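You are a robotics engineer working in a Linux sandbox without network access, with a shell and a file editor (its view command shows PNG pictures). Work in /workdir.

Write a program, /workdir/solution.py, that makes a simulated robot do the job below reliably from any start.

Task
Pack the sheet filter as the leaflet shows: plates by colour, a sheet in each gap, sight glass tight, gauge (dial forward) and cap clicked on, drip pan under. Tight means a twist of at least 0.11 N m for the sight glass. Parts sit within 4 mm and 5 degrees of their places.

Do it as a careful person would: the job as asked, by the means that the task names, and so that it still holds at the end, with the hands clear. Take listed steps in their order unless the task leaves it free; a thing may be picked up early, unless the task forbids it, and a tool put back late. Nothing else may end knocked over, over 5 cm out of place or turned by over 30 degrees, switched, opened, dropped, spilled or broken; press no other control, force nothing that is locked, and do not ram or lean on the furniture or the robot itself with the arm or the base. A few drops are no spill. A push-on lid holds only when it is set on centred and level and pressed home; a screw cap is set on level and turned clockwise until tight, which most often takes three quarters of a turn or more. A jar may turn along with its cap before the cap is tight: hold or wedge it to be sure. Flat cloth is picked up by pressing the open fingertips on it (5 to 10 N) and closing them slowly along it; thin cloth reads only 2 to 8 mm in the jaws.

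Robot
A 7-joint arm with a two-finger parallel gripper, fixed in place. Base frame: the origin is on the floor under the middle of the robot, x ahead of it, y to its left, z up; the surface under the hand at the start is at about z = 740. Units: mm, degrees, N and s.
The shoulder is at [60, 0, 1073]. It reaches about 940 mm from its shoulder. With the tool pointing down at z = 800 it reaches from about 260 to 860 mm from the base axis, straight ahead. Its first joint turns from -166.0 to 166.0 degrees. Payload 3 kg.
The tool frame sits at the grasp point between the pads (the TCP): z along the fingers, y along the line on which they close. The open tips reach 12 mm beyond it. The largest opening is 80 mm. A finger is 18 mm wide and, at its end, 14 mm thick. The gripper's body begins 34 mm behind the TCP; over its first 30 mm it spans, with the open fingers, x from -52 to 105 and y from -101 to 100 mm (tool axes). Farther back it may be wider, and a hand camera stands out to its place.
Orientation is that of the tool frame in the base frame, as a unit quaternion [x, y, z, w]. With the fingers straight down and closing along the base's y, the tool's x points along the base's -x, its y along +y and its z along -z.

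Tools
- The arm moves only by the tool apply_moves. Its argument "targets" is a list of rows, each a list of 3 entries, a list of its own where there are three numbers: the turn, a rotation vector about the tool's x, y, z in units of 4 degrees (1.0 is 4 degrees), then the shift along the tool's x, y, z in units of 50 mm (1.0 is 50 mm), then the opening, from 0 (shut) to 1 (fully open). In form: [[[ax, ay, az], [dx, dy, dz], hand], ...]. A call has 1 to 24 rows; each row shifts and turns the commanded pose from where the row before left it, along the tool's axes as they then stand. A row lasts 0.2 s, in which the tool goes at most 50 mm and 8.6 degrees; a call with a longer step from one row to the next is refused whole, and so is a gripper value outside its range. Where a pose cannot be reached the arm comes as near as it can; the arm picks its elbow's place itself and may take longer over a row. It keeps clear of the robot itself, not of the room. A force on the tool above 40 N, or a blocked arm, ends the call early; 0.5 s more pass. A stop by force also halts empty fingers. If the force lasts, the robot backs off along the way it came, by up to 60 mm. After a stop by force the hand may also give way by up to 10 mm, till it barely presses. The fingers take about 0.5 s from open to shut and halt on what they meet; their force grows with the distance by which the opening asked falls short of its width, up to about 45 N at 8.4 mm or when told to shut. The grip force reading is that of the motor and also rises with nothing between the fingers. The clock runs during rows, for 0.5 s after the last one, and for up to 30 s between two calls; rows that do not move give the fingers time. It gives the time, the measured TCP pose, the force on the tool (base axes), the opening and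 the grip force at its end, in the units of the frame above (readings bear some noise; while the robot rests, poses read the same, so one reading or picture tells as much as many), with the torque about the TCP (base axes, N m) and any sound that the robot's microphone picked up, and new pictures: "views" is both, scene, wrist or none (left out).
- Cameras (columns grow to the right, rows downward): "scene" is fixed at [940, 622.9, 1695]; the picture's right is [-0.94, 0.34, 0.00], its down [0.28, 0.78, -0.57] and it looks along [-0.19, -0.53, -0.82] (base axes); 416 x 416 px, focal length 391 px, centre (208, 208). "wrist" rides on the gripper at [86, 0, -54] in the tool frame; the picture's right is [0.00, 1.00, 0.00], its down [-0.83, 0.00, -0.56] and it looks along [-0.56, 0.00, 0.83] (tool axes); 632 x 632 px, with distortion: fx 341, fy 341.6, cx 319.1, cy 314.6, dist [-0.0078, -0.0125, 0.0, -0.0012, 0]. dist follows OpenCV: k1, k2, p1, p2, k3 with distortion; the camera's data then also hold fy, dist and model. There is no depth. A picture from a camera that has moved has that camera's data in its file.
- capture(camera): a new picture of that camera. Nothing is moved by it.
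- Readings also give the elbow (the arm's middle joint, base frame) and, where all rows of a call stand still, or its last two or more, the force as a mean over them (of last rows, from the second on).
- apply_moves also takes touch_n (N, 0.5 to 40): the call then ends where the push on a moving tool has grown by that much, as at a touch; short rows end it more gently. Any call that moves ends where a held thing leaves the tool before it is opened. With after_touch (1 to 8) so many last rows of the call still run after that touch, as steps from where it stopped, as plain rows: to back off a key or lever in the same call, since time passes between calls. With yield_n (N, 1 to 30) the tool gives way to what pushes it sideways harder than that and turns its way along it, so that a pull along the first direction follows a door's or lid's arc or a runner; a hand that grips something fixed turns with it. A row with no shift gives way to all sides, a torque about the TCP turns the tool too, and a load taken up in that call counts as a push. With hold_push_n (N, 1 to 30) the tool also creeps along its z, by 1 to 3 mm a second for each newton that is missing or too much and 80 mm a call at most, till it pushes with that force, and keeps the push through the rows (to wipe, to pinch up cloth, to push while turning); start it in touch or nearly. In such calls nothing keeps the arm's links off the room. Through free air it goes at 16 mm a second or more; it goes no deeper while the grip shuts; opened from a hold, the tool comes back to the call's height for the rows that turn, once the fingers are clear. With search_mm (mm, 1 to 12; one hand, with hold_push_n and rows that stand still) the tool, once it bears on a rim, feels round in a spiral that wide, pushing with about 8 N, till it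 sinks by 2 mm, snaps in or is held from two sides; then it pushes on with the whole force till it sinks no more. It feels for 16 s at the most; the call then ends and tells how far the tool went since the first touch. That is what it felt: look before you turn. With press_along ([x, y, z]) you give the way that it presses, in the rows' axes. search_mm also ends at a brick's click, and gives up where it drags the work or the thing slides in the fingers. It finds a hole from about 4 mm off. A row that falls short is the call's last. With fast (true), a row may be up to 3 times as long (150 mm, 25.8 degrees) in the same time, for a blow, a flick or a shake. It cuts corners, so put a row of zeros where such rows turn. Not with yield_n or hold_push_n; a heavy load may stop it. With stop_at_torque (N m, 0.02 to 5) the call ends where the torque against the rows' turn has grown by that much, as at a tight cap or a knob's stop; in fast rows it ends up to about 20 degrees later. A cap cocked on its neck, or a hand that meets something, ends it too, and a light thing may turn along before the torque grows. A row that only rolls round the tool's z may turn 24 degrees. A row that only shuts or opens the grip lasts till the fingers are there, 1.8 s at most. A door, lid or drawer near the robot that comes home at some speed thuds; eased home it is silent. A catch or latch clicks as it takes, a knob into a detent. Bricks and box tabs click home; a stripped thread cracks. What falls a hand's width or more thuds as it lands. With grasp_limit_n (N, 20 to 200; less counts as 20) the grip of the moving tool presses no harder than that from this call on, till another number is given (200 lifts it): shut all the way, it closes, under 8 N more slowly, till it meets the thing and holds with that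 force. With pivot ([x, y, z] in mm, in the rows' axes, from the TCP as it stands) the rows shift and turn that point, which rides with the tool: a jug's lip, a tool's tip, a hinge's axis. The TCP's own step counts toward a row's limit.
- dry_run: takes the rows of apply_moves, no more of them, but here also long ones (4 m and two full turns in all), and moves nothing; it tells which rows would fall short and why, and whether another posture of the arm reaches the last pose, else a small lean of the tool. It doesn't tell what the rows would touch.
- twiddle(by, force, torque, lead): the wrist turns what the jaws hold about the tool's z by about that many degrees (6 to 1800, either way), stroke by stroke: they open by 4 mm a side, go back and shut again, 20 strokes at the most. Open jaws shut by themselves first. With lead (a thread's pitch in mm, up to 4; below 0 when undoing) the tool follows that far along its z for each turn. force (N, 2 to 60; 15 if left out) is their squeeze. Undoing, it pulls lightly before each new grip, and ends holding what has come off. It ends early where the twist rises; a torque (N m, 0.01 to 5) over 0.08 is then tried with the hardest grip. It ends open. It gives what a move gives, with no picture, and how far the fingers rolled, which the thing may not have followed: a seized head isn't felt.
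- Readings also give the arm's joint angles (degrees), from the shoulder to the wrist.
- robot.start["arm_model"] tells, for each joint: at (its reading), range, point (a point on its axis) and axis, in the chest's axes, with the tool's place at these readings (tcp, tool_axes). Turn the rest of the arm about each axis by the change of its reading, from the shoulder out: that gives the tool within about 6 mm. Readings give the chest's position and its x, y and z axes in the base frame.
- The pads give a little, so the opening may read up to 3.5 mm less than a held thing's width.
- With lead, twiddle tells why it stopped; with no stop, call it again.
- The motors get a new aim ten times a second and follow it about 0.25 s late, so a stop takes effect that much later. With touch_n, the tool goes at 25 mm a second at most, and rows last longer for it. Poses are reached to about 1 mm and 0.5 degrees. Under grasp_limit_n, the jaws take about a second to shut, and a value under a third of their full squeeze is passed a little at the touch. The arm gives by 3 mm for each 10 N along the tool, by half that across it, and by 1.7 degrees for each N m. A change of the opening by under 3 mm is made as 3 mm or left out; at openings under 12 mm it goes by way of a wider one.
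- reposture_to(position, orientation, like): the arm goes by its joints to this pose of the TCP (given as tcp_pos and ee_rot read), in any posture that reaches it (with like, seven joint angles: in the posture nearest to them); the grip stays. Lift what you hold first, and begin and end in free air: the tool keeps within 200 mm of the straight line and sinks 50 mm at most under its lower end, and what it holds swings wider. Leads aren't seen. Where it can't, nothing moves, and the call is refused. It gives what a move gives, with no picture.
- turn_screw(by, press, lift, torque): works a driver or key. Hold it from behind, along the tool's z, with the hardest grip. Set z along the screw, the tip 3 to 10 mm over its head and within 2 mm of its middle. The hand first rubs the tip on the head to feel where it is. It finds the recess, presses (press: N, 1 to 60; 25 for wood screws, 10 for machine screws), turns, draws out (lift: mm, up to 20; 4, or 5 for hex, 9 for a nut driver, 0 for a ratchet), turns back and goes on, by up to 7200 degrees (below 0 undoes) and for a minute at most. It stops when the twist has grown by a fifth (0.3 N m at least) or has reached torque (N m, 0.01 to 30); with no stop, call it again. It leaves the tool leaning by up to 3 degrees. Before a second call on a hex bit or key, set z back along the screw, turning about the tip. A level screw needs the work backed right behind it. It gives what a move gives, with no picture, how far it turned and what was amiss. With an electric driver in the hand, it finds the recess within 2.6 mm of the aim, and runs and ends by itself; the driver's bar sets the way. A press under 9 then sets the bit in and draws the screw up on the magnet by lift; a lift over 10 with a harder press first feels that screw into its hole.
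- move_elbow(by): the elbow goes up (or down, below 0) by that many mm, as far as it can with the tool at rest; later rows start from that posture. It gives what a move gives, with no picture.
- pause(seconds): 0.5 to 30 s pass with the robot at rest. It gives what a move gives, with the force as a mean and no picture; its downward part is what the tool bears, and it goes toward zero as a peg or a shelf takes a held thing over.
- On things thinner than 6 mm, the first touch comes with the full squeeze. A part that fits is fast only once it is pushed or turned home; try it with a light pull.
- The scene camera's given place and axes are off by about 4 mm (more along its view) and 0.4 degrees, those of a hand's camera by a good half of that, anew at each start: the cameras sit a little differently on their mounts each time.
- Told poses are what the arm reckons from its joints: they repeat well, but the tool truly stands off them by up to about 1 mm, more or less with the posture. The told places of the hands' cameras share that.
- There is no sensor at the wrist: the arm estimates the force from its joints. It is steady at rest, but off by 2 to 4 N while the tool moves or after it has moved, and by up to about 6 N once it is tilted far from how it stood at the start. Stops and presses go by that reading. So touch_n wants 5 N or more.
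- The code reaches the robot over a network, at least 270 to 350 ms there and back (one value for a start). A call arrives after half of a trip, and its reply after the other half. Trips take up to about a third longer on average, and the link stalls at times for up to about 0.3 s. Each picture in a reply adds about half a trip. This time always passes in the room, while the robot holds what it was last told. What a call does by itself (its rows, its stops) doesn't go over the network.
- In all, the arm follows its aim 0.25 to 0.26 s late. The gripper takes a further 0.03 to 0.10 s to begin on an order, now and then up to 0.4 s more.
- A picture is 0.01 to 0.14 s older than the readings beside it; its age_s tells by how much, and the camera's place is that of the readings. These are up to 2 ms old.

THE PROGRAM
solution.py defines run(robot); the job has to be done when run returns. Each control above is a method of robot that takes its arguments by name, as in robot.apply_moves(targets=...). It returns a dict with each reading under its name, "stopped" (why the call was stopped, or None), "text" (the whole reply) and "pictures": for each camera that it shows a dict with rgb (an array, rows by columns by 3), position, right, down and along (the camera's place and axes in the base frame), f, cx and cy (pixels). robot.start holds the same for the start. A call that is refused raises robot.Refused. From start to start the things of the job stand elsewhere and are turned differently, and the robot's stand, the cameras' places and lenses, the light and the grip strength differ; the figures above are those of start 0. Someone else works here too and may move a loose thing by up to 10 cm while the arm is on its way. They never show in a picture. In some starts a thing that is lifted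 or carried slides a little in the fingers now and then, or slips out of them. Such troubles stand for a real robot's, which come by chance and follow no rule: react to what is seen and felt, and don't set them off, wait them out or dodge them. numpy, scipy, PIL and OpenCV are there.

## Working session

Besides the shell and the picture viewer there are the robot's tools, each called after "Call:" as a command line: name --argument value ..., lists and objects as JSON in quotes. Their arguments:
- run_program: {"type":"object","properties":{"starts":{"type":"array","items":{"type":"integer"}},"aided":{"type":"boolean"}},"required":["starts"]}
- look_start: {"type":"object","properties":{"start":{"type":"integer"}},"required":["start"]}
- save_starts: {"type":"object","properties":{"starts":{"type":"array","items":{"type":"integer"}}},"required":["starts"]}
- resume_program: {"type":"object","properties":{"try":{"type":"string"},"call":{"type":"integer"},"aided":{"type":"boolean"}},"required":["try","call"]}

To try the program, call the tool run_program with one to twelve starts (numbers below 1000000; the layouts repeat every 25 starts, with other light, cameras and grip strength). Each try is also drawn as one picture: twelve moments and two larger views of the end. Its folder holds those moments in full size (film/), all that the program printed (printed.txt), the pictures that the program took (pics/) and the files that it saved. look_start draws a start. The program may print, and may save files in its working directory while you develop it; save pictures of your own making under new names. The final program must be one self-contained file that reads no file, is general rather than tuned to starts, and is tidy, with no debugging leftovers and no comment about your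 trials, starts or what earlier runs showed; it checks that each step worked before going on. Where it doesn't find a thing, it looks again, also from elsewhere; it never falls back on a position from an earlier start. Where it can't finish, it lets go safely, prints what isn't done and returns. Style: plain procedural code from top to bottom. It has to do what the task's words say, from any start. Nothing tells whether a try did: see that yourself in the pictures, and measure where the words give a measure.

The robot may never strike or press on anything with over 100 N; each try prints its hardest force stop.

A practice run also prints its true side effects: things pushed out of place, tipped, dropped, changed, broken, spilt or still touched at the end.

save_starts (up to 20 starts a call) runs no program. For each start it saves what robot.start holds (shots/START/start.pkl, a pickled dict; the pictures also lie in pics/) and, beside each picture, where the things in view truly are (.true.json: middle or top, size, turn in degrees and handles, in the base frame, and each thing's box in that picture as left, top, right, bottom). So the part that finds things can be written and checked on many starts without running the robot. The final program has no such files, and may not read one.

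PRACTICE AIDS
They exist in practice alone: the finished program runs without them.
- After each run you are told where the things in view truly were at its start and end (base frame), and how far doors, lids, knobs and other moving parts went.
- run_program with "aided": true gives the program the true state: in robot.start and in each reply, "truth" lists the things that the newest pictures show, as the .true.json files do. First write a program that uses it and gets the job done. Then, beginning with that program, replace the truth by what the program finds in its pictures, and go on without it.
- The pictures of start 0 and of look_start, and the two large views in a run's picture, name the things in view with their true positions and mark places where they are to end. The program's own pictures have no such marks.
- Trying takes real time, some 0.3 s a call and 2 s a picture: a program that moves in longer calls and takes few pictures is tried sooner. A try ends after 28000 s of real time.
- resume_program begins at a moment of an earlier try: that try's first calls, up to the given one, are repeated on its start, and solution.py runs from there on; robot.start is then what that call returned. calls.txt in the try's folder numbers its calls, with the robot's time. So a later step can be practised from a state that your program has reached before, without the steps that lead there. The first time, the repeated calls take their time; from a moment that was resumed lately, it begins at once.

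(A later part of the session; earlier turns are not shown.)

```bash
cd /workdir && cat dev/src/g_search.py dev/src/h_survey.py
```

```text
# ---------------------------------------------------------------- searching pictures

def ramp(values, low, high):
    return np.clip((values - low) / (high - low), 0, 1)


def as_bytes(maps):
    return np.array([np.uint8(255 * values + 0.5) for values in maps])


def colour_maps(image):
    """How much each pixel looks like each colour. Hues and brightness are counted from those of the table's wood."""
    r, g, b = np.moveaxis(np.log(image + 3), 2, 0)
    wood = (np.abs(g - r + 0.35) < 0.25) & (np.abs(b - g + 0.35) < 0.27) & (r > 4.1)
    wood[len(image) * 2 // 3:] = False
    green, blue, light = [tone - (np.median(tone[wood]) if wood.mean() > 0.05 else usual)
                          for tone, usual in ((g - r, -0.28), (b - g, -0.33), (g, 4.9))]
    maps = dict(green=ramp(green, 0.26, 0.38) * ramp(blue, 0.42, 0.3),
                red=ramp(green, -0.03, -0.18) * ramp(blue - green, 0.25, 0.4),
                blue=ramp(blue, 0.36, 0.48) * ramp(green, 0.25, 0.4),
                grey=ramp(green + blue, 0.1, 0.28) * ramp(green, 0.45, 0.33) * ramp(light, -1.2, -0.7)
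                * ramp(blue, -0.06, 0.04),
                yellow=ramp(green - blue, 0.15, 0.35) * ramp(light, -0.1, 0.2),
                brass=ramp(green - blue, 0.12, 0.35),
                pale=ramp(green, -0.02, 0.07) * ramp(green - blue, 0.0, 0.1) * ramp(light, -0.4, -0.1),
                brown=ramp(green, 0.0, -0.15) * ramp(light, -0.2, -0.6))
    maps["wood"] = 1 - np.maximum.reduce([maps[c] for c in ("green", "blue", "grey", "pale")])
    maps["white"] = maps["grey"] * ramp(light, -0.45, -0.1)
    maps["black"] = (ramp(light - 0.45 * maps["grey"], -0.55, -0.9)
                     * (1 - np.maximum.reduce([maps[c] for c in ("green", "red", "blue")])))
    return as_bytes([maps[colour] for colour in COLOURS])


def edge_maps(image):
    """For twelve directions, how clearly an edge runs that way at or near each pixel."""
    dy, dx = np.gradient(image, axis=(0, 1))
    c, s = (dx * dx - dy * dy).sum(2), (2 * dx * dy).sum(2)
    square = np.hypot(c, s) + 1e-6
    strength = ramp(np.sqrt(square), 2.5, 9)
    agreement = (-(c * np.cos(t) + s * np.sin(t)) / square for t in np.arange(12) * np.pi / 6)
    return as_bytes(cv2.blur(cv2.dilate(np.float32(strength * ramp(a, 0.6, 0.93)), np.ones((3, 3))), (3, 3))
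                    for a in agreement)


def prepare(view, things):
    """Adds to a view what a search needs: its maps, and which pixels show neither the hand nor a known thing."""
    if "colours" not in view:
        view.update(colours=colour_maps(view["image"]), edges=edge_maps(view["image"]))
    free = view["free"] = np.zeros((view["size"],) * 2, np.uint8)
    free[1:-1, 1:-1] = 1
    for shape, T in [*view["blind"], *things]:
        for _, corners in shape["solids"]:
            pixels = project(view, carry(T, np.vstack(corners[:, None] + corners) / 2))
            cv2.fillConvexPoly(free, cv2.convexHull(pixels.astype(np.int32)), 0)


def read_maps(view, maps, layer, pixels, counted):
    """The mean of the maps' values at the counted pixels that are free, and the share of them that is free."""
    column, row = np.moveaxis(np.clip(pixels + 0.5, 0, view["size"] - 1).astype(int), -1, 0)
    free = counted & (view["free"][row, column] > 0)
    values = view[maps][layer, row, column] / 255
    return (values * free).sum(1) / (free.sum(1) + 0.1), free.sum(1) / (counted.sum(1) + 0.1)


def agreed(values, weights):
    """A mean over views that is high only if none of them speaks against it, and enough of them show the thing."""
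    total = np.sum(weights, 0)
    mean = np.exp((np.log(np.add(values, 0.1)) * weights).sum(0) / (total + 1e-6)) - 0.1
    return mean * ramp(total / min(len(weights), 2), 0.1, 0.7)


def rate_poses(views, shape, axes, places, rough=False):
    """How well colours and edges in the pictures agree with the thing, turned by axes, at each of the places."""
    values, weights = [], []
    picked = np.linspace(0, len(shape["spots"]) - 1, 40 if rough else 150).astype(int)
    spots, normals = shape["spots"][picked] @ axes.T, shape["normals"][picked] @ axes.T
    colours = shape["colours"][picked]
    beside = colours == COLOURS.index("wood")
    at, along, n1, n2 = [shape[key][:700] @ axes.T for key in ("at", "along", "n1", "n2")]
    for view in views:
        sight = unit(view["eye"][:3, 3] - places - axes @ shape["middle"])
        pixels, facing = project(view, places[:, None] + spots), sight @ normals.T > 0.15
        value, weight = read_maps(view, "colours", colours, pixels, facing & ~beside)
        if (colours != colours[0]).any():
            value = np.sqrt(value * read_maps(view, "colours", colours, pixels, facing & (colours == colours[0]))[0])
        if beside.any():
            bare, share = read_maps(view, "colours", colours, pixels, facing & beside)
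            value *= 1 - (1 - bare) * ramp(share, 0, 0.3)
        if not rough:
            f1, f2 = sight @ n1.T, sight @ n2.T
            shown = (f1 * f2 < 0) | (((n1 * n2).sum(1) < 0.9) & (np.minimum(f1, f2) > 0.12))
            some = np.flatnonzero(shown.mean(0) > 0.15)[:90]
            pixels = project(view, places[:, None] + at[some])
            run = project(view, places[:, None] + at[some] + along[some]) - pixels
            layer = np.round(np.arctan2(run[..., 1], run[..., 0]) * 12 / np.pi).astype(int) % 12
            value *= 0.3 + 0.7 * read_maps(view, "edges", layer, pixels, shown[:, some])[0]
        values.append(value)
        weights.append(weight ** 2)
    return agreed(values, weights)


def colour_share(views, shape, T, others):
    """How much of the thing's surface in sight has the right colour."""
    points, normals, values, weights = carry(T, shape["spots"]), shape["normals"] @ T[:3, :3].T, [], []
    own = shape["colours"] != COLOURS.index("wood")
    for view in views:
        if "colours" not in view:
            prepare(view, [])
        facing = (unit(view["eye"][:3, 3] - points) * normals).sum(1) > 0.15
        facing &= ~hidden(shape, T, points, view["eye"][:3, 3])
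        seen = facing & in_sight(view, points, others)
        column, row = np.round(project(view, points[seen])).astype(int).T
        values.append(view["colours"][shape["colours"][seen], row, column].sum() / 255 / (seen.sum() + 0.1))
        weights.append((seen & own).sum() / ((facing & own).sum() + 0.1))
    return agreed(values, weights)


def propose(views, shape, centre, reach, others, count):
    """The likeliest poses of a thing that lies in one of its rests, turned any way, within reach of a point."""
    solid = [(other, T) for other, T in others if "holder" not in other]
    for view in views:
        prepare(view, solid)
    step = np.clip(shape["radius"] / 14, 5, 14)
    grid = np.mgrid[-reach:reach:step, -reach:reach:step, :1].reshape(3, -1).T
    grid = grid[np.linalg.norm(grid, axis=1) < reach] + (centre[0], centre[1], TABLE)
    probes = np.mgrid[-1:2, -1:2, :1].reshape(3, -1).T * shape["radius"] * 0.3
    found = []
    for rest, span in shape["rests"]:
        middle = carry(rest, shape["middle"])
        pixels = [project(view, grid[:, None] + middle[2] * Z + probes) for view in views]
        tint = agreed(*zip(*[read_maps(view, "colours", shape["colours"][0], at, np.ones(at.shape[:2], bool))
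                             for view, at in zip(views, pixels)]))
        likely = grid[np.argsort(-tint)[:min(2500, (tint > 0.05).sum())]]
        for yaw in np.arange(0, span, np.degrees(1.5 * step / shape["radius"])) if len(likely) else ():
            T = flat(0, 0, 0, yaw) @ pose(-middle * (1, 1, 0)) @ rest
            places = likely[np.argsort(-rate_poses(views, shape, T[:3, :3], likely + T[:3, 3], rough=True))[:120]]
            rating = rate_poses(views, shape, T[:3, :3], places + T[:3, 3])
            found += [(rating[k], pose(places[k]) @ T) for k in np.argsort(-rating)[:count]]
    kept = []
    for _, T in sorted(found, key=lambda pair: -pair[0]):
        marks = carry(T, shape["at"][:40])
        gaps = [np.linalg.norm(marks - other, axis=1).max() for _, other in kept]
        alike = sum(np.linalg.norm((marks - other).mean(0)) < 0.5 * shape["radius"] for _, other in kept)
        if min(gaps, default=np.inf) > 2.5 * step and alike < count / 2 and distance_to(solid, marks).min() > -step:
            kept.append((T, marks))
        if len(kept) == count:
            break
    return [T for T, _ in kept]


def fit(views, shape, T, others, play=None):
    """Refines a pose. Gives how well the thing then fits the pictures, and the pose."""
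    reaches = (10, 7, 4, 3, 2) if shape["radius"] > 120 else (7, 5, 3, 2, 2)
    T, share = refine(views, shape, T, others, play or shape["play"], reaches)
    return share * colour_share(views, shape, T, others), T


def search(views, shape, centre, reach, others, count=14):
    """How well the thing fits the pictures at the best of its likely poses, and that pose."""
    found = [fit(views, shape, T, others) for T in propose(views, shape, centre, reach, others, count)]
    hops = np.clip(shape["radius"] / 16, 2.5, 9) * np.array(ways_round(30))
    for doubts, ring in ((shape["doubts"], []), ([], hops[::2]), ([], hops[1::2])):
        rating, T = max(found, key=lambda pair: pair[0], default=(0.0, None))
        if rating > 0.1:
            guesses = [T @ doubt for doubt in doubts] + [pose(turn(Z, yaw_of(T)) @ hop) @ T for hop in ring]
            found += [fit(views, shape, guess, others) for guess in guesses]
    return max(found, key=lambda pair: pair[0], default=(0.0, None))


# ---------------------------------------------------------------- finding the things

def others_than(job, *names):
    return [thing for name, thing in job["things"].items() if name not in names]


def middle_of(job, name):
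    shape, T = job["things"][name]
    return carry(T, shape["middle"])


def on_filter(job, x, y, z, yaw=0):
    return job["things"]["filter"][1] @ flat(x, y, z, yaw)


def facing_front(job, T):
    """Of the two poses that a thing which looks the same from both ends may have, the one that faces as the filter."""
    return T @ flat(0, 0, 0, 180 * (angle_between(T[:3, 0], on_filter(job, 0, 0, 0)[:3, 0]) > 90))


def look_round(job, target, distances, bearings, pitch=65, name=None):
    return [look_at(job, target, distances, bearing, pitch, name) for bearing in bearings]


def calibrate(job, views, T, reaches):
    """Fits the filter's pose together with the hand camera's seat on its mount."""
    T, _ = refine(views, FILTER, T, others_than(job, "filter"), FILTER["play"], reaches,
                  camera_play=(3, 3, 5, 0.4, 0.4, 0.4))
    job["correction"] = inverse(views[0]["told"]) @ views[0]["eye"]
    job["things"]["filter"] = FILTER, T


def find_filter(job):
    """Sweeps the table from high up, then looks at the filter from three sides. Gives all the pictures.

    Which end is which shows in the gauge's socket and the sight glass's stud."""
    views, foot = [], job["arm"]["point"][0] * (1, 1, 0) + TABLE * Z
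    for bearings in ((30, 0, -30), (-60, 60), (90, -90), (45, 15, -15, -45)):
        views += [look_at(job, foot + 600 * turn(Z, bearing)[:, 0], (500, 560), pitch=68) for bearing in bearings]
        rating, T = search(views, FILTER, foot + 400 * X, 750, [])
        if rating < 0.12:
            continue
        views += look_round(job, carry(T, 80 * Z), (330, 380, 430), (0, -75, 75))
        calibrate(job, views, search(views[-3:], FILTER, T[:3, 3], 60, [])[1], (12, 8, 6, 4, 3, 2, 2))
        ways = [fit(views[-3:], FILTER, on_filter(job, 0, 0, 0, yaw), []) for yaw in (0, 180)]
        ports = [refine(views[-3:], PORTS, T, [(FILTER, T)], (0.3, 0.3, 0.3, 0, 0, 0.1), (3, 2))[1] for _, T in ways]
        rating, T = ways[np.argmax(ports)]
        note(job, f"filter", rating, T)
        log(job, f"ports {ports[0]:.2f} {ports[1]:.2f}")
        if rating > 0.25 and abs(ports[0] - ports[1]) > 0.1:
            calibrate(job, views, T, (4, 3, 2, 2))
            return views
    raise Trouble("the filter is not to be seen")


def find(job, name, shape, views, centre, reach):
    """Searches the pictures for a thing. If it isn't in them, looks again from elsewhere and searches more widely."""
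    others, close = others_than(job, name), (230, 280, 350, 430, 480)
    rating, T = search(views, shape, centre, reach, others)
    for attempt in range(3):
        note(job, name, rating, T)
        if rating > 0.33:
            break
        if attempt == 0:
            fresh = look_round(job, centre if rating < 0.15 else carry(T, shape["middle"]), close, (-60, 0, 60), 75)
        else:
            reach += 150
            fresh = [view for way in ways_round(120) for view in look_round(
                job, centre + 0.4 * reach * turn(Z, 60 * attempt) @ way, close[2:], (-30, 30))]
        rating, T = max([(rating, T), search(fresh, shape, centre, reach, others, 20)], key=lambda pair: pair[0])
    if rating < 0.25:
        raise Trouble(f"the {name} is not to be seen")
    job["things"][name] = shape, T


def find_row(job, row, names, views, centre):
    """Finds a holder with its flat things."""
    find(job, names[0], row, views, centre, 450)
    T = job["things"][names[0]][1]
    for name, (shape, place) in zip(names, row["parts"]):
        job["homes"][name] = facing_front(job, T @ place)
        job["things"][name] = shape, job["homes"][name]


def survey(job):
    """Finds the filter, what stands round it and the parts. The hand stays high until the tall things are known."""
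    views = find_filter(job)
    inlet_side, outlet_side = on_filter(job, -250, 0, 40)[:3, 3], on_filter(job, 320, 0, 0)[:3, 3]
    views += look_round(job, inlet_side, (430, 480), (0,)) + look_round(job, outlet_side, (450, 500), (0, -50, 50))
    with suppress(Trouble):
        find(job, "leaflet", LEAFLET, views[-7:], middle_of(job, "filter"), 550)
    find_row(job, PLATE_ROW, ["plate holder"] + PLATES, views[-7:], inlet_side)
    find_row(job, SHEET_ROW, ["sheet holder"] + SHEETS, views[-7:], inlet_side)
    find(job, "drip pan", PAN, views[-7:], outlet_side, 450)
    with suppress(Trouble):
        find(job, "stave rack", RACK, views[-3:], outlet_side, 380)
    job["floor"] = TABLE + 100

    views = views[-7:] + [look_at(job, on_filter(job, x, 0, 110)[:3, 3], (200, 240, 290), bearing, pitch)
                          for x, bearing, pitch in ((60, 60, 45), (0, 0, 80), (-60, -60, 45))]
    calibrate(job, views, on_filter(job, 0, 0, 0), (4, 3, 2, 2))
    note(job, "filter", *fit(views, FILTER, on_filter(job, 0, 0, 0), others_than(job, "filter")))
    views = views[4:7] + look_round(job, outlet_side, (280, 330, 380), (-60, 0, 60), 70)
    for name, shape in (("gauge", GAUGE), ("sight glass", GLASS), ("board", BOARD)):
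        find(job, name, shape, views, outlet_side, 230)
    job["things"]["board"] = BOARD, facing_front(job, job["things"]["board"][1])
    rating, T = search(views, CAP, outlet_side, 230, others_than(job))
    note(job, "cap", rating, T)
    if rating > 0.2:
        job["things"]["cap"] = CAP, T
    job["floor"] = TABLE
```

```bash
cd /workdir && cat dev/src/i_grips.py dev/src/j_handling.py
```

```text
# ---------------------------------------------------------------- choosing grips

def drawn_back(tools, distance=50):
    return tools @ pose(-distance * Z)


def way_out(job, tools, distance, aside):
    """Tool poses drawn back along the fingers. Where the hand is in under the filter's rails, it steps away from them
    on the first 17 mm, by no more than aside."""
    back, front = drawn_back(tools, distance), on_filter(job, 0, -140, 0)
    depth = (tools[..., :3, 3] - front[:3, 3]) @ front[:3, 1]
    back[..., :3, 3] -= min(1, distance / 17) * np.clip(depth, 0, aside)[..., None] * front[:3, 1]
    return back


def hindrance(job, tools):
    """An added cost for tool poses like those on the way to which the hand has met something."""
    body = [(0, 100, -60, 1), (0, -100, -60, 1), (0, 0, 0, 1)]
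    return sum(150 * (np.abs((tools - tool) @ np.transpose(body)).max((1, 2)) < 25) for tool in job["hindered"])


def rate_grips(job, name, T, grips, placing=False, need=1.0):
    """For each family of grips that the arm can make on a thing at a pose: the least cost, and the grip."""
    shape, best = job["things"][name][0], {}
    if not grips:
        return best
    tools = T @ np.array([grip["pose"] for grip in grips])
    tilt = np.degrees(np.arccos(np.clip(-tools[:, 2, 2], -1, 1)))
    openings = np.array([grip["thickness"] + shape["release"] if placing else grip["opening"] for grip in grips])
    lifted, bother = raised(tools, shape["lift"]), 0.6 * tilt + hindrance(job, tools)
    tools[:, 2, 3] += [placing * grip["drop"] for grip in grips]
    paths = np.stack([tools, drawn_back(tools, 25), drawn_back(tools), lifted], 1)
    for opening in np.unique(openings[tilt < 70]):
        some = np.flatnonzero((openings == opening) & (tilt < 70))
        for k, cost in zip(some, rate_paths(job, paths[some], opening, (name,), need)[:, -1]):
            family, cost = grips[k]["family"] or id(grips[k]), cost + bother[k] + grips[k]["cost"] / 2
            if cost < best.get(family, (np.inf,))[0]:
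                best[family] = cost, grips[k]
    return best


def link(taking, placing):
    """The cheapest way to take a thing and place it without changing the hold: cost, first grip and second grip."""
    return min(((taking[family][0] + placing[family][0], taking[family][1], placing[family][1])
                for family in taking if family in placing), key=lambda way: way[0], default=(np.inf, None, None))


def free_stands(job, name):
    """Poses in which a thing can be set down on bare table between the other things, within easy reach."""
    shape, others = job["things"][name][0], others_than(job, name)
    known = [carry(T, other["corners"] * (other is not LEAFLET))[:, :2] for other, T in others]
    hull = ConvexHull(np.vstack(known + [on_filter(job, 0, PAN_ENTRY - 60, 0)[:2, 3]])).equations
    spots = carry(on_filter(job, 0, 0, 0), np.mgrid[-500:500:15, -400:400:15, 5:6].reshape(3, -1).T)
    spots = spots[(spots[:, :2] @ hull[:, :2].T + hull[:, 2] < -20).all(1)]
    room = np.minimum(distance_to(others, spots), distance_to(others, spots + 80 * Z))
    reach = np.linalg.norm((spots - job["arm"]["point"][0])[:, :2], axis=1)
    chosen = []
    for k in np.argsort(0.15 * np.abs(reach - 560) - room):
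        roomy = room[k] > min(shape["radius"], 65)
        if roomy and len(chosen) < 6 and all(np.linalg.norm(spots[k] - spot) > 90 for spot in chosen):
            chosen.append(spots[k])
    stands = [flat(*spot[:2], TABLE, yaw) @ pose(-carry(rest, shape["middle"]) * (1, 1, 0)) @ rest
              for spot in chosen for rest, span in shape["stands"] for yaw in range(0, span, 45)]
    return [T for T in stands if distance_to(others, carry(T, shape["at"])).min() > 6]


def square_up(job, name):
    """Settles what no picture can tell: a lying glass's roll, and which way round a plate or a sheet is. A thing
    that seems to sink into the table is raised."""
    shape, T = job["things"][name]
    if name in PLATES + SHEETS:
        T = facing_front(job, T)
    if shape is PAN:
        T = flat(*T[:2, 3], TABLE, yaw_of(T))
    if shape is GLASS and angle_between(T[:3, 2], Z) > 20:
        level = unit(np.cross(Z, T[:3, 2]))
        T = pose(T[:3, 3], np.c_[level, np.cross(T[:3, 2], level), T[:3, 2]])
    job["things"][name] = shape, raised(T, max(0, TABLE - carry(T, shape["corners"])[:, 2].min()))


def plan_move(job, name, goal, most_lean=180):
    """The next move of a thing towards its goal: its cost, the grips to take and to place it, and where it is placed.

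    Where one hold won't do, the thing is first set down on the table, twice at the most."""
    square_up(job, name)
    shape, T = job["things"][name]
    here = rate_grips(job, name, T, shape["grips"])
    there = rate_grips(job, name, goal, [grip for grip in shape["grips"] if grip["lean"] <= most_lean], True)
    ways = [(*link(here, there), goal)]
    for stops in (1, 2):
        if min(way[0] for way in ways) < 150 * stops or not (here and there):
            break
        grips = [grip for grip in shape["grips"] if stops == 2 or grip["family"] or id(grip) in here.keys() | there]
        stands = free_stands(job, name)
        rated = [rate_grips(job, name, stand, grips, need=2) for stand in stands]
        last = [link(some, there)[0] for some in rated]
        for stand, some, finish in zip(stands, rated, last):
            cost, take, place = link(here, some)
            if take and stops == 2:
                finish = min(link(some, other)[0] + rest + 40 for other, rest in zip(rated, last))
            ways.append((cost + finish + 40, take, place, stand))
    log(job, f"plan {name}: direct {ways[0][0]:.0f} best {min(w[0] for w in ways):.0f} of {len(ways)} here {len(here)} there {len(there)}")
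    return min(ways, key=lambda way: way[0])


def ease_of(job, name, wanted):
    """How many ways there are to take a thing. The wanted ones count most, and those that lack some room a little."""
    shape, T = job["things"][name]
    return sum(weight * (20 if family in wanted else 1) for need, weight in ((2, 1), (-8, 0.2), (-25, 0.04))
               for family in rate_grips(job, name, T, shape["grips"], need=need))


def on_top_of(job, base):
    """The names of a thing and of those that lie or stand on it."""
    shape, T = job["things"][base]
    return [base] + [name for name in job["things"] if name != base and "holder" in shape
                     and (np.abs(carry(inverse(T), middle_of(job, name))) < shape["corners"].max(0))[:2].all()]


def shifted(job, names, shift):
    """The job as it would be with some things shifted."""
    return job | dict(things={name: (shape, pose(shift * (name in names)) @ T)
                              for name, (shape, T) in job["things"].items()})


def gap_round(job, names):
    points = np.vstack([carry(T, shape["at"]) for shape, T in map(job["things"].get, names)])
    return distance_to(others_than(job, *names), points).min()


def pad_grips(job, name):
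    """Ways to press the nearly shut fingers on a thing from above."""
    shape, T = job["things"][name]
    pads = [pad for pad in carry(T, np.reshape(shape.get("pads", []), (-1, 3)))
            if shape is not GAUGE or pad[2] > carry(T, 52 * Z)[2] + 10]
    grips = [make_grip(pad + tip_depth(lean) * Z, turn(Z, yaw_of(T)) @ way, lean, 0, PAD_OPENING, 70 + 0.6 * lean)
             for pad in pads for way in ways_round(15) for lean in (0, 4, 8, 15, 30, 45)]
    return [grip | dict(pose=inverse(T) @ grip["pose"]) for grip in grips]


def plan_drags(job, base):
    """The ways in which a thing can be drawn along the table, each as a grip and a shift.

    A holder stays within 40 mm of where it was found."""
    names, grips, ways = on_top_of(job, base), pad_grips(job, base), []
    if not grips:
        return ways
    shape, T = job["things"][base]
    home = job["homes"].setdefault(base, T) if "holder" in shape else T
    tools, gap = T @ np.array([grip["pose"] for grip in grips]), min(4, gap_round(job, names) - 1)
    first = rate_paths(job, np.stack([drawn_back(tools), tools], 1), PAD_OPENING, (base,))[:, -1]
    first += [grip["cost"] for grip in grips]
    some = np.flatnonzero(np.isfinite(first))
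    for way in ways_round(30) if len(some) else ():
        shift = (home - T)[:3, 3] * (1, 1, 0) + 40 * way
        if all(gap_round(shifted(job, names, share * shift), names) > gap for share in (0.3, 0.6, 1)):
            ends = pose(shift) @ tools[some]
            paths = np.stack([pose(shift / 2) @ tools[some], ends, drawn_back(ends)], 1)
            cost = first[some] + rate_paths(job, paths, PAD_OPENING, names)[:, -1]
            if np.isfinite(cost.min()):
                ways.append((grips[some[cost.argmin()]], shift))
    return ways


# ---------------------------------------------------------------- taking and placing

def confirm(job, name, views, play, least, doubts=()):
    """Whether the pictures show a thing about where it is thought to be, or off that by one of the doubts.
    If so, its pose is brought up to date."""
    (shape, T), others = job["things"][name], others_than(job, name)
    seen, share = max((refine(views, shape, T @ doubt, others, play, (10, 7, 4, 3, 2))
                       for doubt in (pose(), *doubts)), key=lambda found: found[1])
    note(job, f"confirm{len(views)} {name} moved {np.round(apart(seen, T), 1)} colour {colour_share(views, shape, seen, others):.2f}", share, seen)
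    keep(job, "confirm", views[-1], name, seen, T)
    if share < least or name in PLATES and colour_share(views, shape, seen, others) < 0.3:
        return False
    job["things"][name] = shape, seen
    return True


def find_dial(job, views):
    """Turns the gauge's model round if the pictures show the dark back where the dial should be."""
    T, evidence = job["things"]["gauge"][1], 0
    for view in views:
        prepare(view, [])
        facing = unit(view["eye"][:3, 3] - carry(T, 52 * Z)) @ T[:3, 1]
        face = carry(T @ flat(0, 11 * np.sign(facing), 52), rod(12, 0 * Y, 0.1 * Y))
        column, row = np.round(project(view, face[in_sight(view, face, others_than(job, "gauge"))])).astype(int).T
        evidence += facing ** 3 * (view["colours"][COLOURS.index("black"), row, column] / 255 - 0.4).sum()
    log(job, f"dial {evidence:.1f}")
    job["things"]["gauge"] = GAUGE, T @ flat(0, 0, 0, 180 * (evidence < -0.3))


def locate(job, name):
    """Looks at a thing from two sides. If it isn't where it was, searches for it."""
    square_up(job, name)
    shape, centre = job["things"][name][0], middle_of(job, name)
    set_opening(job, 80)
    distances = 3 * shape["radius"] * np.array([1, 1.25, 1.6]) + 60 * (shape["radius"] < 70)
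    views = look_round(job, centre, distances, (-45, 45), name=name)
    if not confirm(job, name, views, shape["play"], 0.55, shape["doubts"]):
        views.append(look_at(job, centre, (330, 400), pitch=80))
        find(job, name, shape, views, centre, 150)
    if shape is GAUGE:
        find_dial(job, views)
    square_up(job, name)


def come_in(job, name, tool, aside):
    """Feels the way down to a tool pose from a little above it."""
    slide(job, way_out(job, tool, 30, aside))
    if aside and feel_to(job, way_out(job, tool, 17, aside)) > 2.5 or feel_to(job, tool) > 2.5:
        job["hindered"].append(tool)
        raise Trouble(f"something is in the fingers' way to the {name}")


def go_out(job, aside=0):
    tool = job["aim"]
    for distance in (17, 50) if aside else (50,):
        slide(job, way_out(job, tool, distance, aside), 15)


def close_in(job, name, grip):
    """Brings the open fingers round a thing, after a last look at it from close by."""
    set_opening(job, grip["opening"])
    travel(job, way_out(job, job["things"][name][1] @ grip["pose"], 50, grip["aside"]))
    if not confirm(job, name, [take_picture(job)], (3, 3, 0, 0, 0, 3), 0.4):
        raise Trouble(f"the {name} is not where it was")
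    come_in(job, name, job["things"][name][1] @ grip["pose"], grip["aside"])


def take_hold(job, name, grip):
    close_in(job, name, grip)
    set_opening(job, 0)
    if not has_hold(job, grip["thickness"]):
        set_opening(job, grip["opening"])
        raise Trouble(f"the fingers missed the {name}")
    shape, T = job["things"].pop(name)
    job["held"] = grip | dict(name=name, shape=shape, pose=inverse(grip["pose"]), origin=T)


def check_hold(job):
    if not has_hold(job, job["held"]["thickness"]):
        raise Trouble(f"the {job['held']['name']} slipped out of the fingers")


def carrying(job, goal, height=0):
    """The tool pose that brings the held thing to a pose, or to a height above it."""
    return raised(goal @ inverse(job["held"]["pose"]), height)


def fit_in_hand(view, shape, expected, others):
    """The pose of a held thing, which may have slid and turned between the pads, and how well it fits."""
    tool, best = view["tool"], (-np.inf, 0, expected)
    down, closing, dial = unit(-tool[2, :3] * (1, 0, 1)), tool[:3, 1], expected[:3, 1]
    axes, play = tool[:3, :3], (1.5, 0.3, 1.5, 0.3, 2, 0.3)
    if shape is GAUGE and abs(dial @ closing) < 0.5:
        axes, play = np.c_[np.cross(closing, dial), closing, dial], (1.5, 0.3, 1, 0.3, 0.5, 3)
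    for sunk, angle in [(sunk, angle) for sunk in range(0, 22, 3) for angle in (0, -4, 4, -9, 9, -15, 15)]:
        guess = tool @ pose(sunk * down, turn(Y, angle)) @ inverse(tool) @ expected
        T, share = refine([view], shape, guess, others, play, (14, 8, 5, 3, 2), axes)
        merit = share - 0.003 * sum(apart(T, expected)) - 0.08 * bool(sunk or angle)
        if merit > best[0]:
            best = merit, share, T
        if best[0] > 0.85:
            break
    return best[1:]


def look_in_hand(job):
    """Sees how the thing sits between the fingers, in case it has slid."""
    check_hold(job)
    view, held = take_picture(job), job["held"]
    share, T = fit_in_hand(view, held["shape"], view["tool"] @ held["pose"], list(job["things"].values()))
    log(job, f"in hand {held['name']} {share:.2f} {(c := inverse(view['tool']) @ T @ inverse(held['pose']))[:3, 3].round(1)} {rotation_vector(c[:3, :3]).round(1)}")
    keep(job, "hand", view, held["name"], T, view["tool"] @ held["pose"])
    if share > 0.3:
        held["pose"] = inverse(view["tool"]) @ T


def release(job):
    """Eases off, opens the fingers a little and draws the hand back."""
    held, job["held"] = job["held"], None
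    job["things"][held["name"]] = held["shape"], tool_pose(job) @ held["pose"]
    slide(job, raised(job["aim"], np.clip((tool_pose(job) - job["aim"])[2, 3], 0, 1.5)))
    set_opening(job, held["thickness"] + held["shape"]["release"])
    go_out(job, held["aside"])


def set_down(job, goal, nudges=((0, 0),), slack=9, ledge=TABLE):
    """Lowers the held thing to a pose, or till the fingertips are at the height of a ledge. If it meets something on
    the way, lifts it and tries again a little aside."""
    for x, y in nudges:
        look_in_hand(job)
        aim, lift = goal @ flat(x, y, 0), job["held"]["shape"]["lift"]
        slide(job, carrying(job, aim, lift))
        slide(job, carrying(job, aim, lift - 22))
        tips = carry(carrying(job, aim), box(-9, 9, 0, 0, 12, 12))[:, 2].min()
        left = feel_to(job, carrying(job, aim, max(-1.5, ledge - tips)))
        check_hold(job)
        log(job, f"set down left {left:.1f} over {height_over(job, goal):.1f}")
        if left < slack:
            return
        slide(job, carrying(job, aim, lift))
    raise Trouble(f"the {job['held']['name']} doesn't go down")


def let_go(job):
    """Frees the hand after trouble. A thing that is still held is put back where it came from."""
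    held = job["held"]
    if held and has_hold(job, held["thickness"]):
        home = job["homes"].get(held["name"], held["origin"])
        try:
            slide(job, raised(job["aim"], 25))
            travel(job, carrying(job, home, held["shape"]["lift"]))
            set_down(job, home, ((0, 0), (1, 0), (-1, 0)))
        except Trouble:
            feel_to(job, raised(job["aim"], TABLE + 15 - job["aim"][2, 3]))
    if held:
        release(job)
    else:
        back_off(job)


def move(job, name, take, place, target, finish=set_down):
    """Takes a thing, carries it to a pose unless it sits there already, and fits it there."""
    there = misplacement(job, name, target)[0] < 8
    take_hold(job, name, take)
    log(job, f"took {name} lean {take['lean']} drop {take['drop']} o{take['opening']}")
    held = job["held"]
    held.update(pose=inverse(place["pose"]), origin=held["origin"] @ take["pose"] @ inverse(place["pose"]))
    if not there or apart(held["origin"], target)[1] > 8:
        slide(job, raised(job["aim"], held["shape"]["lift"]), 20)
        check_hold(job)
        travel(job, carrying(job, target, held["shape"]["lift"]))
    finish(job, target)
    release(job)


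def drag(job, name, grip, shift):
    """Presses the fingers on a thing and draws it, with whatever lies on it, along the table."""
    names, tool = on_top_of(job, name), job["things"][name][1] @ grip["pose"]
    log(job, f"room: drag {names} {(inverse(on_filter(job, 0, 0, 0))[:3, :3] @ shift).round()} lean {grip['lean']}")
    set_opening(job, grip["opening"])
    travel(job, way_out(job, tool, 50, grip["aside"]))
    come_in(job, name, raised(tool, 3), grip["aside"])
    push = dict(press_along=(-tool[2, :3]).tolist())
    send(job, rest_rows(job, 6), hold_push_n=8, **push)
    start = job["aim"] = tool_pose(job)
    slide(job, pose(shift) @ start, 4, hold_push_n=8, **push)
    send(job, rest_rows(job, 5), hold_push_n=1, **push)
    job["aim"] = tool_pose(job)
    job["things"] = shifted(job, names, (job["aim"] - start)[:3, 3] * (1, 1, 0))["things"]
    slide(job, raised(job["aim"], 3))
    go_out(job, grip["aside"])


def set_aside(job, name):
    locate(job, name)
    shape, T = job["things"][name]
    here = rate_grips(job, name, T, shape["grips"])
    cost, *way = min(((*link(here, rate_grips(job, name, stand, shape["grips"], need=2)), stand)
                      for stand in free_stands(job, name)), key=lambda way: way[0], default=[np.inf])
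    log(job, f"room: aside {name} {cost:.0f}")
    if np.isinf(cost):
        raise Trouble(f"the {name} can't be set aside")
    move(job, name, *way)


def make_room(job, name, goal):
    """Makes a thing easier to take: draws it, or its holder, along the table, or sets a part beside it aside."""
    base = next((base for base in job["things"] if name in on_top_of(job, base)[1:]), name)
    wanted = rate_grips(job, name, goal, job["things"][name][0]["grips"], True)
    options = [(ease_of(shifted(job, on_top_of(job, base), shift), name, wanted), drag, base, grip, shift)
               for grip, shift in plan_drags(job, base)]
    for other in [other for other in job["left"][-3:] if other != name and other in job["things"]]:
        without = job | dict(things={key: thing for key, thing in job["things"].items() if key != other})
        options.append((0.7 * ease_of(without, name, wanted), set_aside, other))
    ease, action, *details = max(options, key=lambda option: option[0], default=(0, None))
    if ease <= ease_of(job, name, wanted):
        raise Trouble(f"there is no way to hold the {name}")
    action(job, *details)


def misplacement(job, name, goal):
    """How far a thing is from its place, and by what angle it is turned. Round things may face any way, and a sheet
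    is judged by the part of it that shows."""
    shape, T = job["things"][name]
    angle = angle_between(T[:3, 2], goal[:3, 2]) if shape is GLASS or shape is CAP else apart(T, goal)[1]
    spot = 105 * Z if shape is SHEET else shape["middle"]
    return np.linalg.norm(carry(T, spot) - carry(goal, spot)), angle


def pan_on_its_way(job):
    """Whether the pan stands in line with the gap under the filter. Once it is well inside, the gap guides it."""
    local = inverse(on_filter(job, 0, 0, 0)) @ job["things"]["drip pan"][1]
    limit = 15 if local[1, 3] > -135 else 6
    return PAN_ENTRY - 8 < local[1, 3] < 0 and abs(local[0, 3]) < limit and abs(yaw_of(local)) < 0.7 * limit


def in_place(job, name, goal):
    distance, angle = misplacement(job, name, goal)
    log(job, f"off {distance:.1f} {angle:.1f}")
    return pan_on_its_way(job) if name == "drip pan" else distance < 3.2 and angle < 4


def bring(job, name, goal, finish, most_lean=180):
    """Gets a thing to its place, beginning anew from wherever it is seen after anything goes wrong."""
    reason = f"the {name} is not seen in its place"
    for _ in range(10):
        fitted = finish in (slot_in, set_down)
        try:
            cost, take, place, target = plan_move(job, name, goal, most_lean)
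            if np.isinf(cost):
                make_room(job, name, goal)
            elif target is not goal:
                move(job, name, take, place, target)
            else:
                move(job, name, take, place, goal, finish)
                fitted = True
                seen = name not in SHEETS and confirm(job, name, [take_picture(job)], (0.6,) * 5 + (2,), 0.4)
                if seen and in_place(job, name, goal):
                    job["things"][name] = job["things"][name][0], goal
                    return
        except Trouble as trouble:
            log(job, "TROUBLE", trouble)
            reason = str(trouble)
            let_go(job)
        locate(job, name)
        if fitted and in_place(job, name, goal):
            return
    raise Trouble(reason)
```

```bash
cd /workdir && cat dev/src/k_steps.py dev/src/z_dev.py dev/wrap.py
```

```text
# ---------------------------------------------------------------- the steps

def slot_in(job, goal):
    """Lowers a plate into its slot, or a sheet into its gap."""
    held, nudges = job["held"], ((0, 0), (0.9, 0), (-0.9, 0), (0, 2), (0, -2))
    if held["shape"] is SHEET:
        set_down(job, goal, nudges, ledge=TABLE + 146.5)
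        held["pose"] = inverse(tool_pose(job)) @ goal
    else:
        set_down(job, goal, nudges, 5)


def press(job, rows, force, **options):
    """Pushes the held thing straight down with a steady force."""
    send(job, rest_rows(job, rows), hold_push_n=force, press_along=(-job["aim"][2, :3]).tolist(), **options)
    job["aim"] = tool_pose(job)
    check_hold(job)


def height_over(job, goal):
    return (tool_pose(job) @ job["held"]["pose"])[2, 3] - goal[2, 3]


def seat(job, goal):
    """Lowers the held thing onto its stud or into its socket, and feels round for that if it comes down on the rim."""
    for x, y in NUDGES:
        look_in_hand(job)
        if height_over(job, goal) > 10:
            slide(job, carrying(job, goal @ flat(x, y, 0), job["held"]["shape"]["lift"]))
            slide(job, carrying(job, goal @ flat(x, y, 0), 18), 15)
        feel_to(job, raised(job["aim"], min(0, 3 - height_over(job, goal))), 7)
        log(job, f"touches at {height_over(job, goal):.1f}")
        if height_over(job, goal) > 8:
            press(job, 12, 9, search_mm=4)
        if height_over(job, goal) < 8:
            return
        slide(job, raised(job["aim"], 30), 15)
    raise Trouble(f"the {job['held']['name']} doesn't find its seat")


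def click_on(job, goal):
    """Presses the held thing home till it clicks, or till it holds against a light pull."""
    for _ in range(3):
        job["clicked"] = False
        seat(job, goal)
        for force in (14, 22, 30):
            if not job["clicked"]:
                press(job, 8, force)
        press(job, 8, 1)
        if job["clicked"] or slide(job, raised(job["aim"], 8), 4, touch_n=6) and height_over(job, goal) < 2.5:
            return
        log(job, f"no snap at {height_over(job, goal):.1f}")
        slide(job, raised(job["aim"], 30), 15)
    raise Trouble(f"the {job['held']['name']} doesn't click on")


def screw_on(job, goal):
    """Sets the sight glass on its stud and turns it clockwise till it has twice held against the full twist."""
    seat(job, goal)
    stops = 0
    for _ in range(6):
        job["reply"] = job["robot"].twiddle(by=720, force=20, torque=0.25, lead=1.6)
        job["aim"], job["hand"] = tool_pose(job), width(job) / 80
        stops = stops + 1 if "torque" in str(job["reply"]["stopped"]) else 0
        if stops == 2:
            return
    raise Trouble("the sight glass doesn't come tight")


def plan_stroke(job, travelled, need=1.0):
    """The grip, or the press of the fingers, that takes the pan furthest along its way under the filter, and how far.

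    The hand has to be able to draw back anywhere on that way. As it does so it steps away from the filter, as far as
    the pan's front wall lets it."""
    start, best = job["things"]["drip pan"][1], (-np.inf, None, None)
    stops = np.linspace(travelled, PAN_HOME, int(abs(PAN_HOME - travelled) / 3) + 2)
    poses = np.array([start] + [on_filter(job, 0, y, 1) for y in stops])
    choice = [grip | dict(aside=12 if y < -50 else np.clip(y + 28, 0, 12))
              for grip in PAN["grips"] + PAN_PUSHES + pad_grips(job, "drip pan") for y in [grip["pose"][1, 3]]]
    for opening in {grip["opening"] for grip in choice}:
        grips = [grip for grip in choice if grip["opening"] == opening]
        tools = poses @ np.array([grip["pose"] for grip in grips])[:, None]
        asides = np.array([grip["aside"] for grip in grips])[:, None]
        along = rate_paths(job, tools, opening, ("drip pan",), need)
        for distance in (8, 17, 34, 50):
            some = np.flatnonzero(np.isfinite(along[:, 2]))
            back = way_out(job, tools[some], distance, asides[some])
            along[some] = np.maximum(along[some], rate_paths(job, back, opening, ("drip pan",), need))
        for grip, costs in zip(grips, along[:, 1:]):
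            count = np.isfinite(costs).sum()
            merit = (count + 5 * (count == len(stops))) / (100 + costs[count - 1] + 2 * grip["cost"])
            if count > 1 and merit > best[0]:
                best = merit, grip, stops[count - 1]
    if best[1] is None and need < -1:
        raise Trouble("there is no room to move the drip pan on")
    return best[1:] if best[1] else plan_stroke(job, travelled, need - 1.5)


def clear_entry(job):
    """Pushes the empty sheet holder a little aside if its end stands where the pan has to go in."""
    shape, T = job["things"]["sheet holder"]
    lane = np.vstack([carry(on_filter(job, 0, y, 0), PAN["at"]) for y in (PAN_ENTRY, PAN_ENTRY + 50)])
    gaps = [distance_to([(shape, T @ flat(-shift, 0, 0))], lane).min() for shift in range(40)]
    if gaps[0] > 4:
        return
    shift = next((shift for shift, gap in enumerate(gaps) if gap > 12), 40)
    paths = np.array([[drawn_back(T @ push), T @ push, T @ flat(-shift - 15, 0, 0) @ push] for push in HOLDER_PUSHES])
    cost = rate_paths(job, paths[:, :2], 0)[:, -1] + rate_paths(job, paths, 0, ("sheet holder",))[:, -1]
    if np.isinf(cost.min()):
        raise Trouble("the sheet holder is in the drip pan's way")
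    above, beside, end = paths[cost.argmin()]
    log(job, f"room: push holder {shift} {cost.min().round()} {HOLDER_PUSHES[cost.argmin()][:3, 1:].T.round(1).tolist()}")
    set_opening(job, 0)
    travel(job, above)
    if feel_to(job, beside) < 2.5:
        job["things"]["sheet holder"] = shape, T @ flat(feel_to(job, end, 12) - shift, 0, 0)
    slide(job, pose(8 * T[:3, 0]) @ drawn_back(job["aim"], 4))
    go_out(job)


def fetch_pan(job):
    bring(job, "drip pan", on_filter(job, 0, PAN_ENTRY, 0), set_down)


def fittings_bar_pan(job):
    """Whether the gauge and the sight glass, once they are on, would keep the arm from fetching the pan."""
    fitted = {name: (shape, on_filter(job, *PLACES[name]))
              for name, shape in (("gauge", GAUGE), ("sight glass", GLASS), ("cap", CAP))}
    later = job | dict(things=job["things"] | fitted)
    ends = job["things"]["drip pan"][1], on_filter(job, 0, PAN_ENTRY, 0)
    return np.isinf(link(*[rate_grips(later, "drip pan", T, PAN["grips"], need=3) for T in ends])[0])


def make_stroke(job, grip, end):
    """Moves the pan along its way: held in the jaws, drawn by the fingers pressed on it, or pushed by its knob."""
    name, goal = "drip pan", on_filter(job, 0, end, 0)
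    missing = (goal - job["things"][name][1])[:3, 3] * (1, 1, 0)
    if grip["thickness"]:
        take_hold(job, name, grip)
        slide(job, carrying(job, goal @ flat(0, -missing @ goal[:3, 1], 1.5)), 5)
        feel_to(job, carrying(job, goal, 1.5))
        slide(job, raised(job["aim"], -1.5))
        release(job)
    elif grip["opening"] == PAD_OPENING:
        drag(job, name, grip, missing)
    else:
        close_in(job, name, grip)
        feel_to(job, goal @ grip["pose"])
        job["things"][name] = PAN, tool_pose(job) @ inverse(grip["pose"])
        go_out(job, grip["aside"])


def slide_pan_under(job):
    """Sets the pan down in front of the filter and moves it in, changing the hold as often as the room demands."""
    name, slack, reason = "drip pan", 1, "the drip pan doesn't go under"
    locate(job, name)
    for _ in range(30):
        travelled = (inverse(on_filter(job, 0, 0, 0)) @ job["things"][name][1])[1, 3]
        try:
            if not pan_on_its_way(job):
                fetch_pan(job)
                continue
            if travelled > PAN_HOME - slack:
                return
            grip, end = plan_stroke(job, travelled)
            log(job, f"stroke {travelled:.0f} to {end:.0f} grip {grip['pose'][:3, 3].round()} lean {grip['lean']} o{grip['opening']}")
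            make_stroke(job, grip, end)
            slack = 3 if end > PAN_HOME - 3 else 1
            if confirm(job, name, [take_picture(job)], (4, 4, 0, 0, 0, 3), 0.55, PAN["doubts"]):
                continue
        except Trouble as trouble:
            log(job, "TROUBLE", trouble)
            reason, slack = str(trouble), 3
            if job["held"]:
                release(job)
            let_go(job)
        locate(job, name)
    raise Trouble(reason)


def fit_part(job, name):
    """One step of the leaflet."""
    goal = on_filter(job, *PLACES[name])
    if name in PLATES + SHEETS:
        bring(job, name, goal, slot_in, most_lean=40)
    elif name == "gauge":
        clear_entry(job)
        if fittings_bar_pan(job):
            locate(job, "drip pan")
            fetch_pan(job)
        locate(job, "sight glass")
        locate(job, name)
        bring(job, name, goal, click_on)
    elif name == "sight glass":
        locate(job, name)
        bring(job, name, goal, screw_on, most_lean=0)
    elif name == "cap":
        job["things"].setdefault(name, (CAP, job["things"]["board"][1] @ flat(0, 70, 7)))
        locate(job, name)
        bring(job, name, goal, click_on, most_lean=45)
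    else:
        slide_pan_under(job)


def insist(job, step, *details):
    """Does a step. If it fails, frees the hand and does it once more."""
    try:
        step(job, *details)
    except (Trouble, job["robot"].Refused) as trouble:  # DEVAS
        log(job, "TROUBLE again:", trouble)
        let_go(job)
        step(job, *details)


def run(robot):
    start = robot.start
    job = dict(robot=robot, reply=start, arm=make_arm(start), things={}, homes={}, floor=TABLE + 265, held=None,
               hand=1.0, clicked=False, hindered=[], correction=np.eye(4), left=list(PLACES))
    rest = job["aim"] = tool_pose(job)
    job["mount"] = inverse(rest) @ make_view(start["pictures"]["wrist"])["told"]
    try:
        insist(job, survey)
        while job["left"]:
            insist(job, fit_part, job["left"][0])
            job["left"].pop(0)
        print("The filter is packed.")
    except (Trouble, robot.Refused) as trouble:
        print(f"Stopped: {trouble}. Not done: {', '.join(job['left'])}.")
    try:
        if job["held"]:
            let_go(job)
        insist(job, travel, raised(rest, 60))
    except (Trouble, robot.Refused) as trouble:
        print(f"The hand stays where it is: {trouble}.")


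def note(job, name, rating, T):  # DEV
    if T is not None:
        F = job["things"]["filter"][1] if "filter" in job["things"] and name != "filter" else np.eye(4)
        L = inverse(F) @ T
        log(job, f"{name} {rating:.2f} {L[:3, 3].round(1)} yaw {yaw_of(L):.1f} tilt {angle_between(L[:3, 2], Z):.1f}")
    else:
        log(job, name + " none")


def log(job, *text):
    print(*text, file=job["robot"].txt, flush=True)


def keep(job, tag, view, name, *poses):
    import pickle
    with open("kept.pkl", "ab") as f:
        pickle.dump((tag, job["robot"].n, name, poses, {k: v[1] for k, v in job["things"].items()}), f)
"""dev wrapper: cached surveys, resuming"""
import sys,os,glob,pickle,time; sys.path.insert(0,'/workdir/dev')
import main
from rec import Rec,read
real=main.survey; real_fit=main.fit_part
def go(robot,seed=True,resume=None,first=None,extra=None):
    t=time.time(); rec=Rec(robot)
    def survey(job):
        s=os.getcwd().split('start')[-1].split('_')[0]; f=f'/workdir/dev/surveys/{s}.pkl'
        if resume:
            import ov,kv
            path='/workdir/runs/'+resume[0]; th=[k for k in kv.kept(path) if k[1]<=resume[1]][-1][4]
            job['correction']=pickle.load(open(path+'/survey.pkl','rb'))[1]; job['things']={k:(ov.SH[k],T) for k,T in th.items()}; job['floor']=740
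            job['reply']=[r for n,k,r in read(path) if not isinstance(r,str) and 'joint angles' in r and r['t']<=robot.start['t']][-1]
            job['aim']=main.tool_pose(job); job['hand']=main.width(job)/80
        elif seed and os.path.exists(f):
            import ov
            th,job['correction']=pickle.load(open(f,'rb')); job['things']={k:(ov.SH[k],T) for k,T in th.items()}; job['floor']=740
        else: real(job)
        for g in ([] if resume else [f])+['survey.pkl']: pickle.dump(({k:v[1] for k,v in job['things'].items()},job['correction']),open(g,'wb'))
        for n in main.PLATES+main.SHEETS: job['homes'].setdefault(n,job['things'][n][1])
        if extra: extra(job)
    state=dict(on=first is None)
    def fit_part(job,name):
        state['on']|=name==first
        if state['on']: real_fit(job,name)
    if resume:
        rec.start=read('/workdir/runs/'+resume[0])[0][2]; rec.f=open('log.pkl','wb'); pickle.dump(('start',{},rec.start),rec.f)
    main.survey=survey; main.fit_part=fit_part
    main.run(rec); print(round(time.time()-t))
def faults(plan,last=None):
    """practice only: lets go of a thing after lifting it. plan: name -> list of (height, lean degrees)"""
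    TH=main.take_hold
    def take_hold(job,name,grip):
        TH(job,name,grip)
        if plan.get(name):
            h,*more=plan[name].pop(0); main.slide(job,main.raised(job['aim'],h),20)
            if more: more[0](job)
            main.log(job,'FAULT',name,h); main.set_opening(job,grip['thickness']+8); main.set_opening(job,0)
    main.take_hold=take_hold
    global real_fit
    F=real_fit
    def fit(job,name):
        F(job,name)
        if name==last: raise main.Trouble('practice ends')
    real_fit=fit
def topple(x,y,yaw,axis,deg,height):
    def act(job):
        h=job['held']; S=h['shape']
        if 'cap' in h['name']: main.slide(job,main.raised(job['aim'],20))
        T=main.on_filter(job,x,y,height,yaw)@main.pose(axes=main.turn(axis,deg))@main.pose(-S['middle'])
        best=min([(main.rate_paths(job,[[main.carrying(job,T@main.flat(0,0,0,a))]],30)[0,0],a) for a in ((0,180) if 'cap' not in h['name'] else range(0,360,30))])
        main.travel(job,main.carrying(job,T@main.flat(0,0,0,best[1])))
    return act
```

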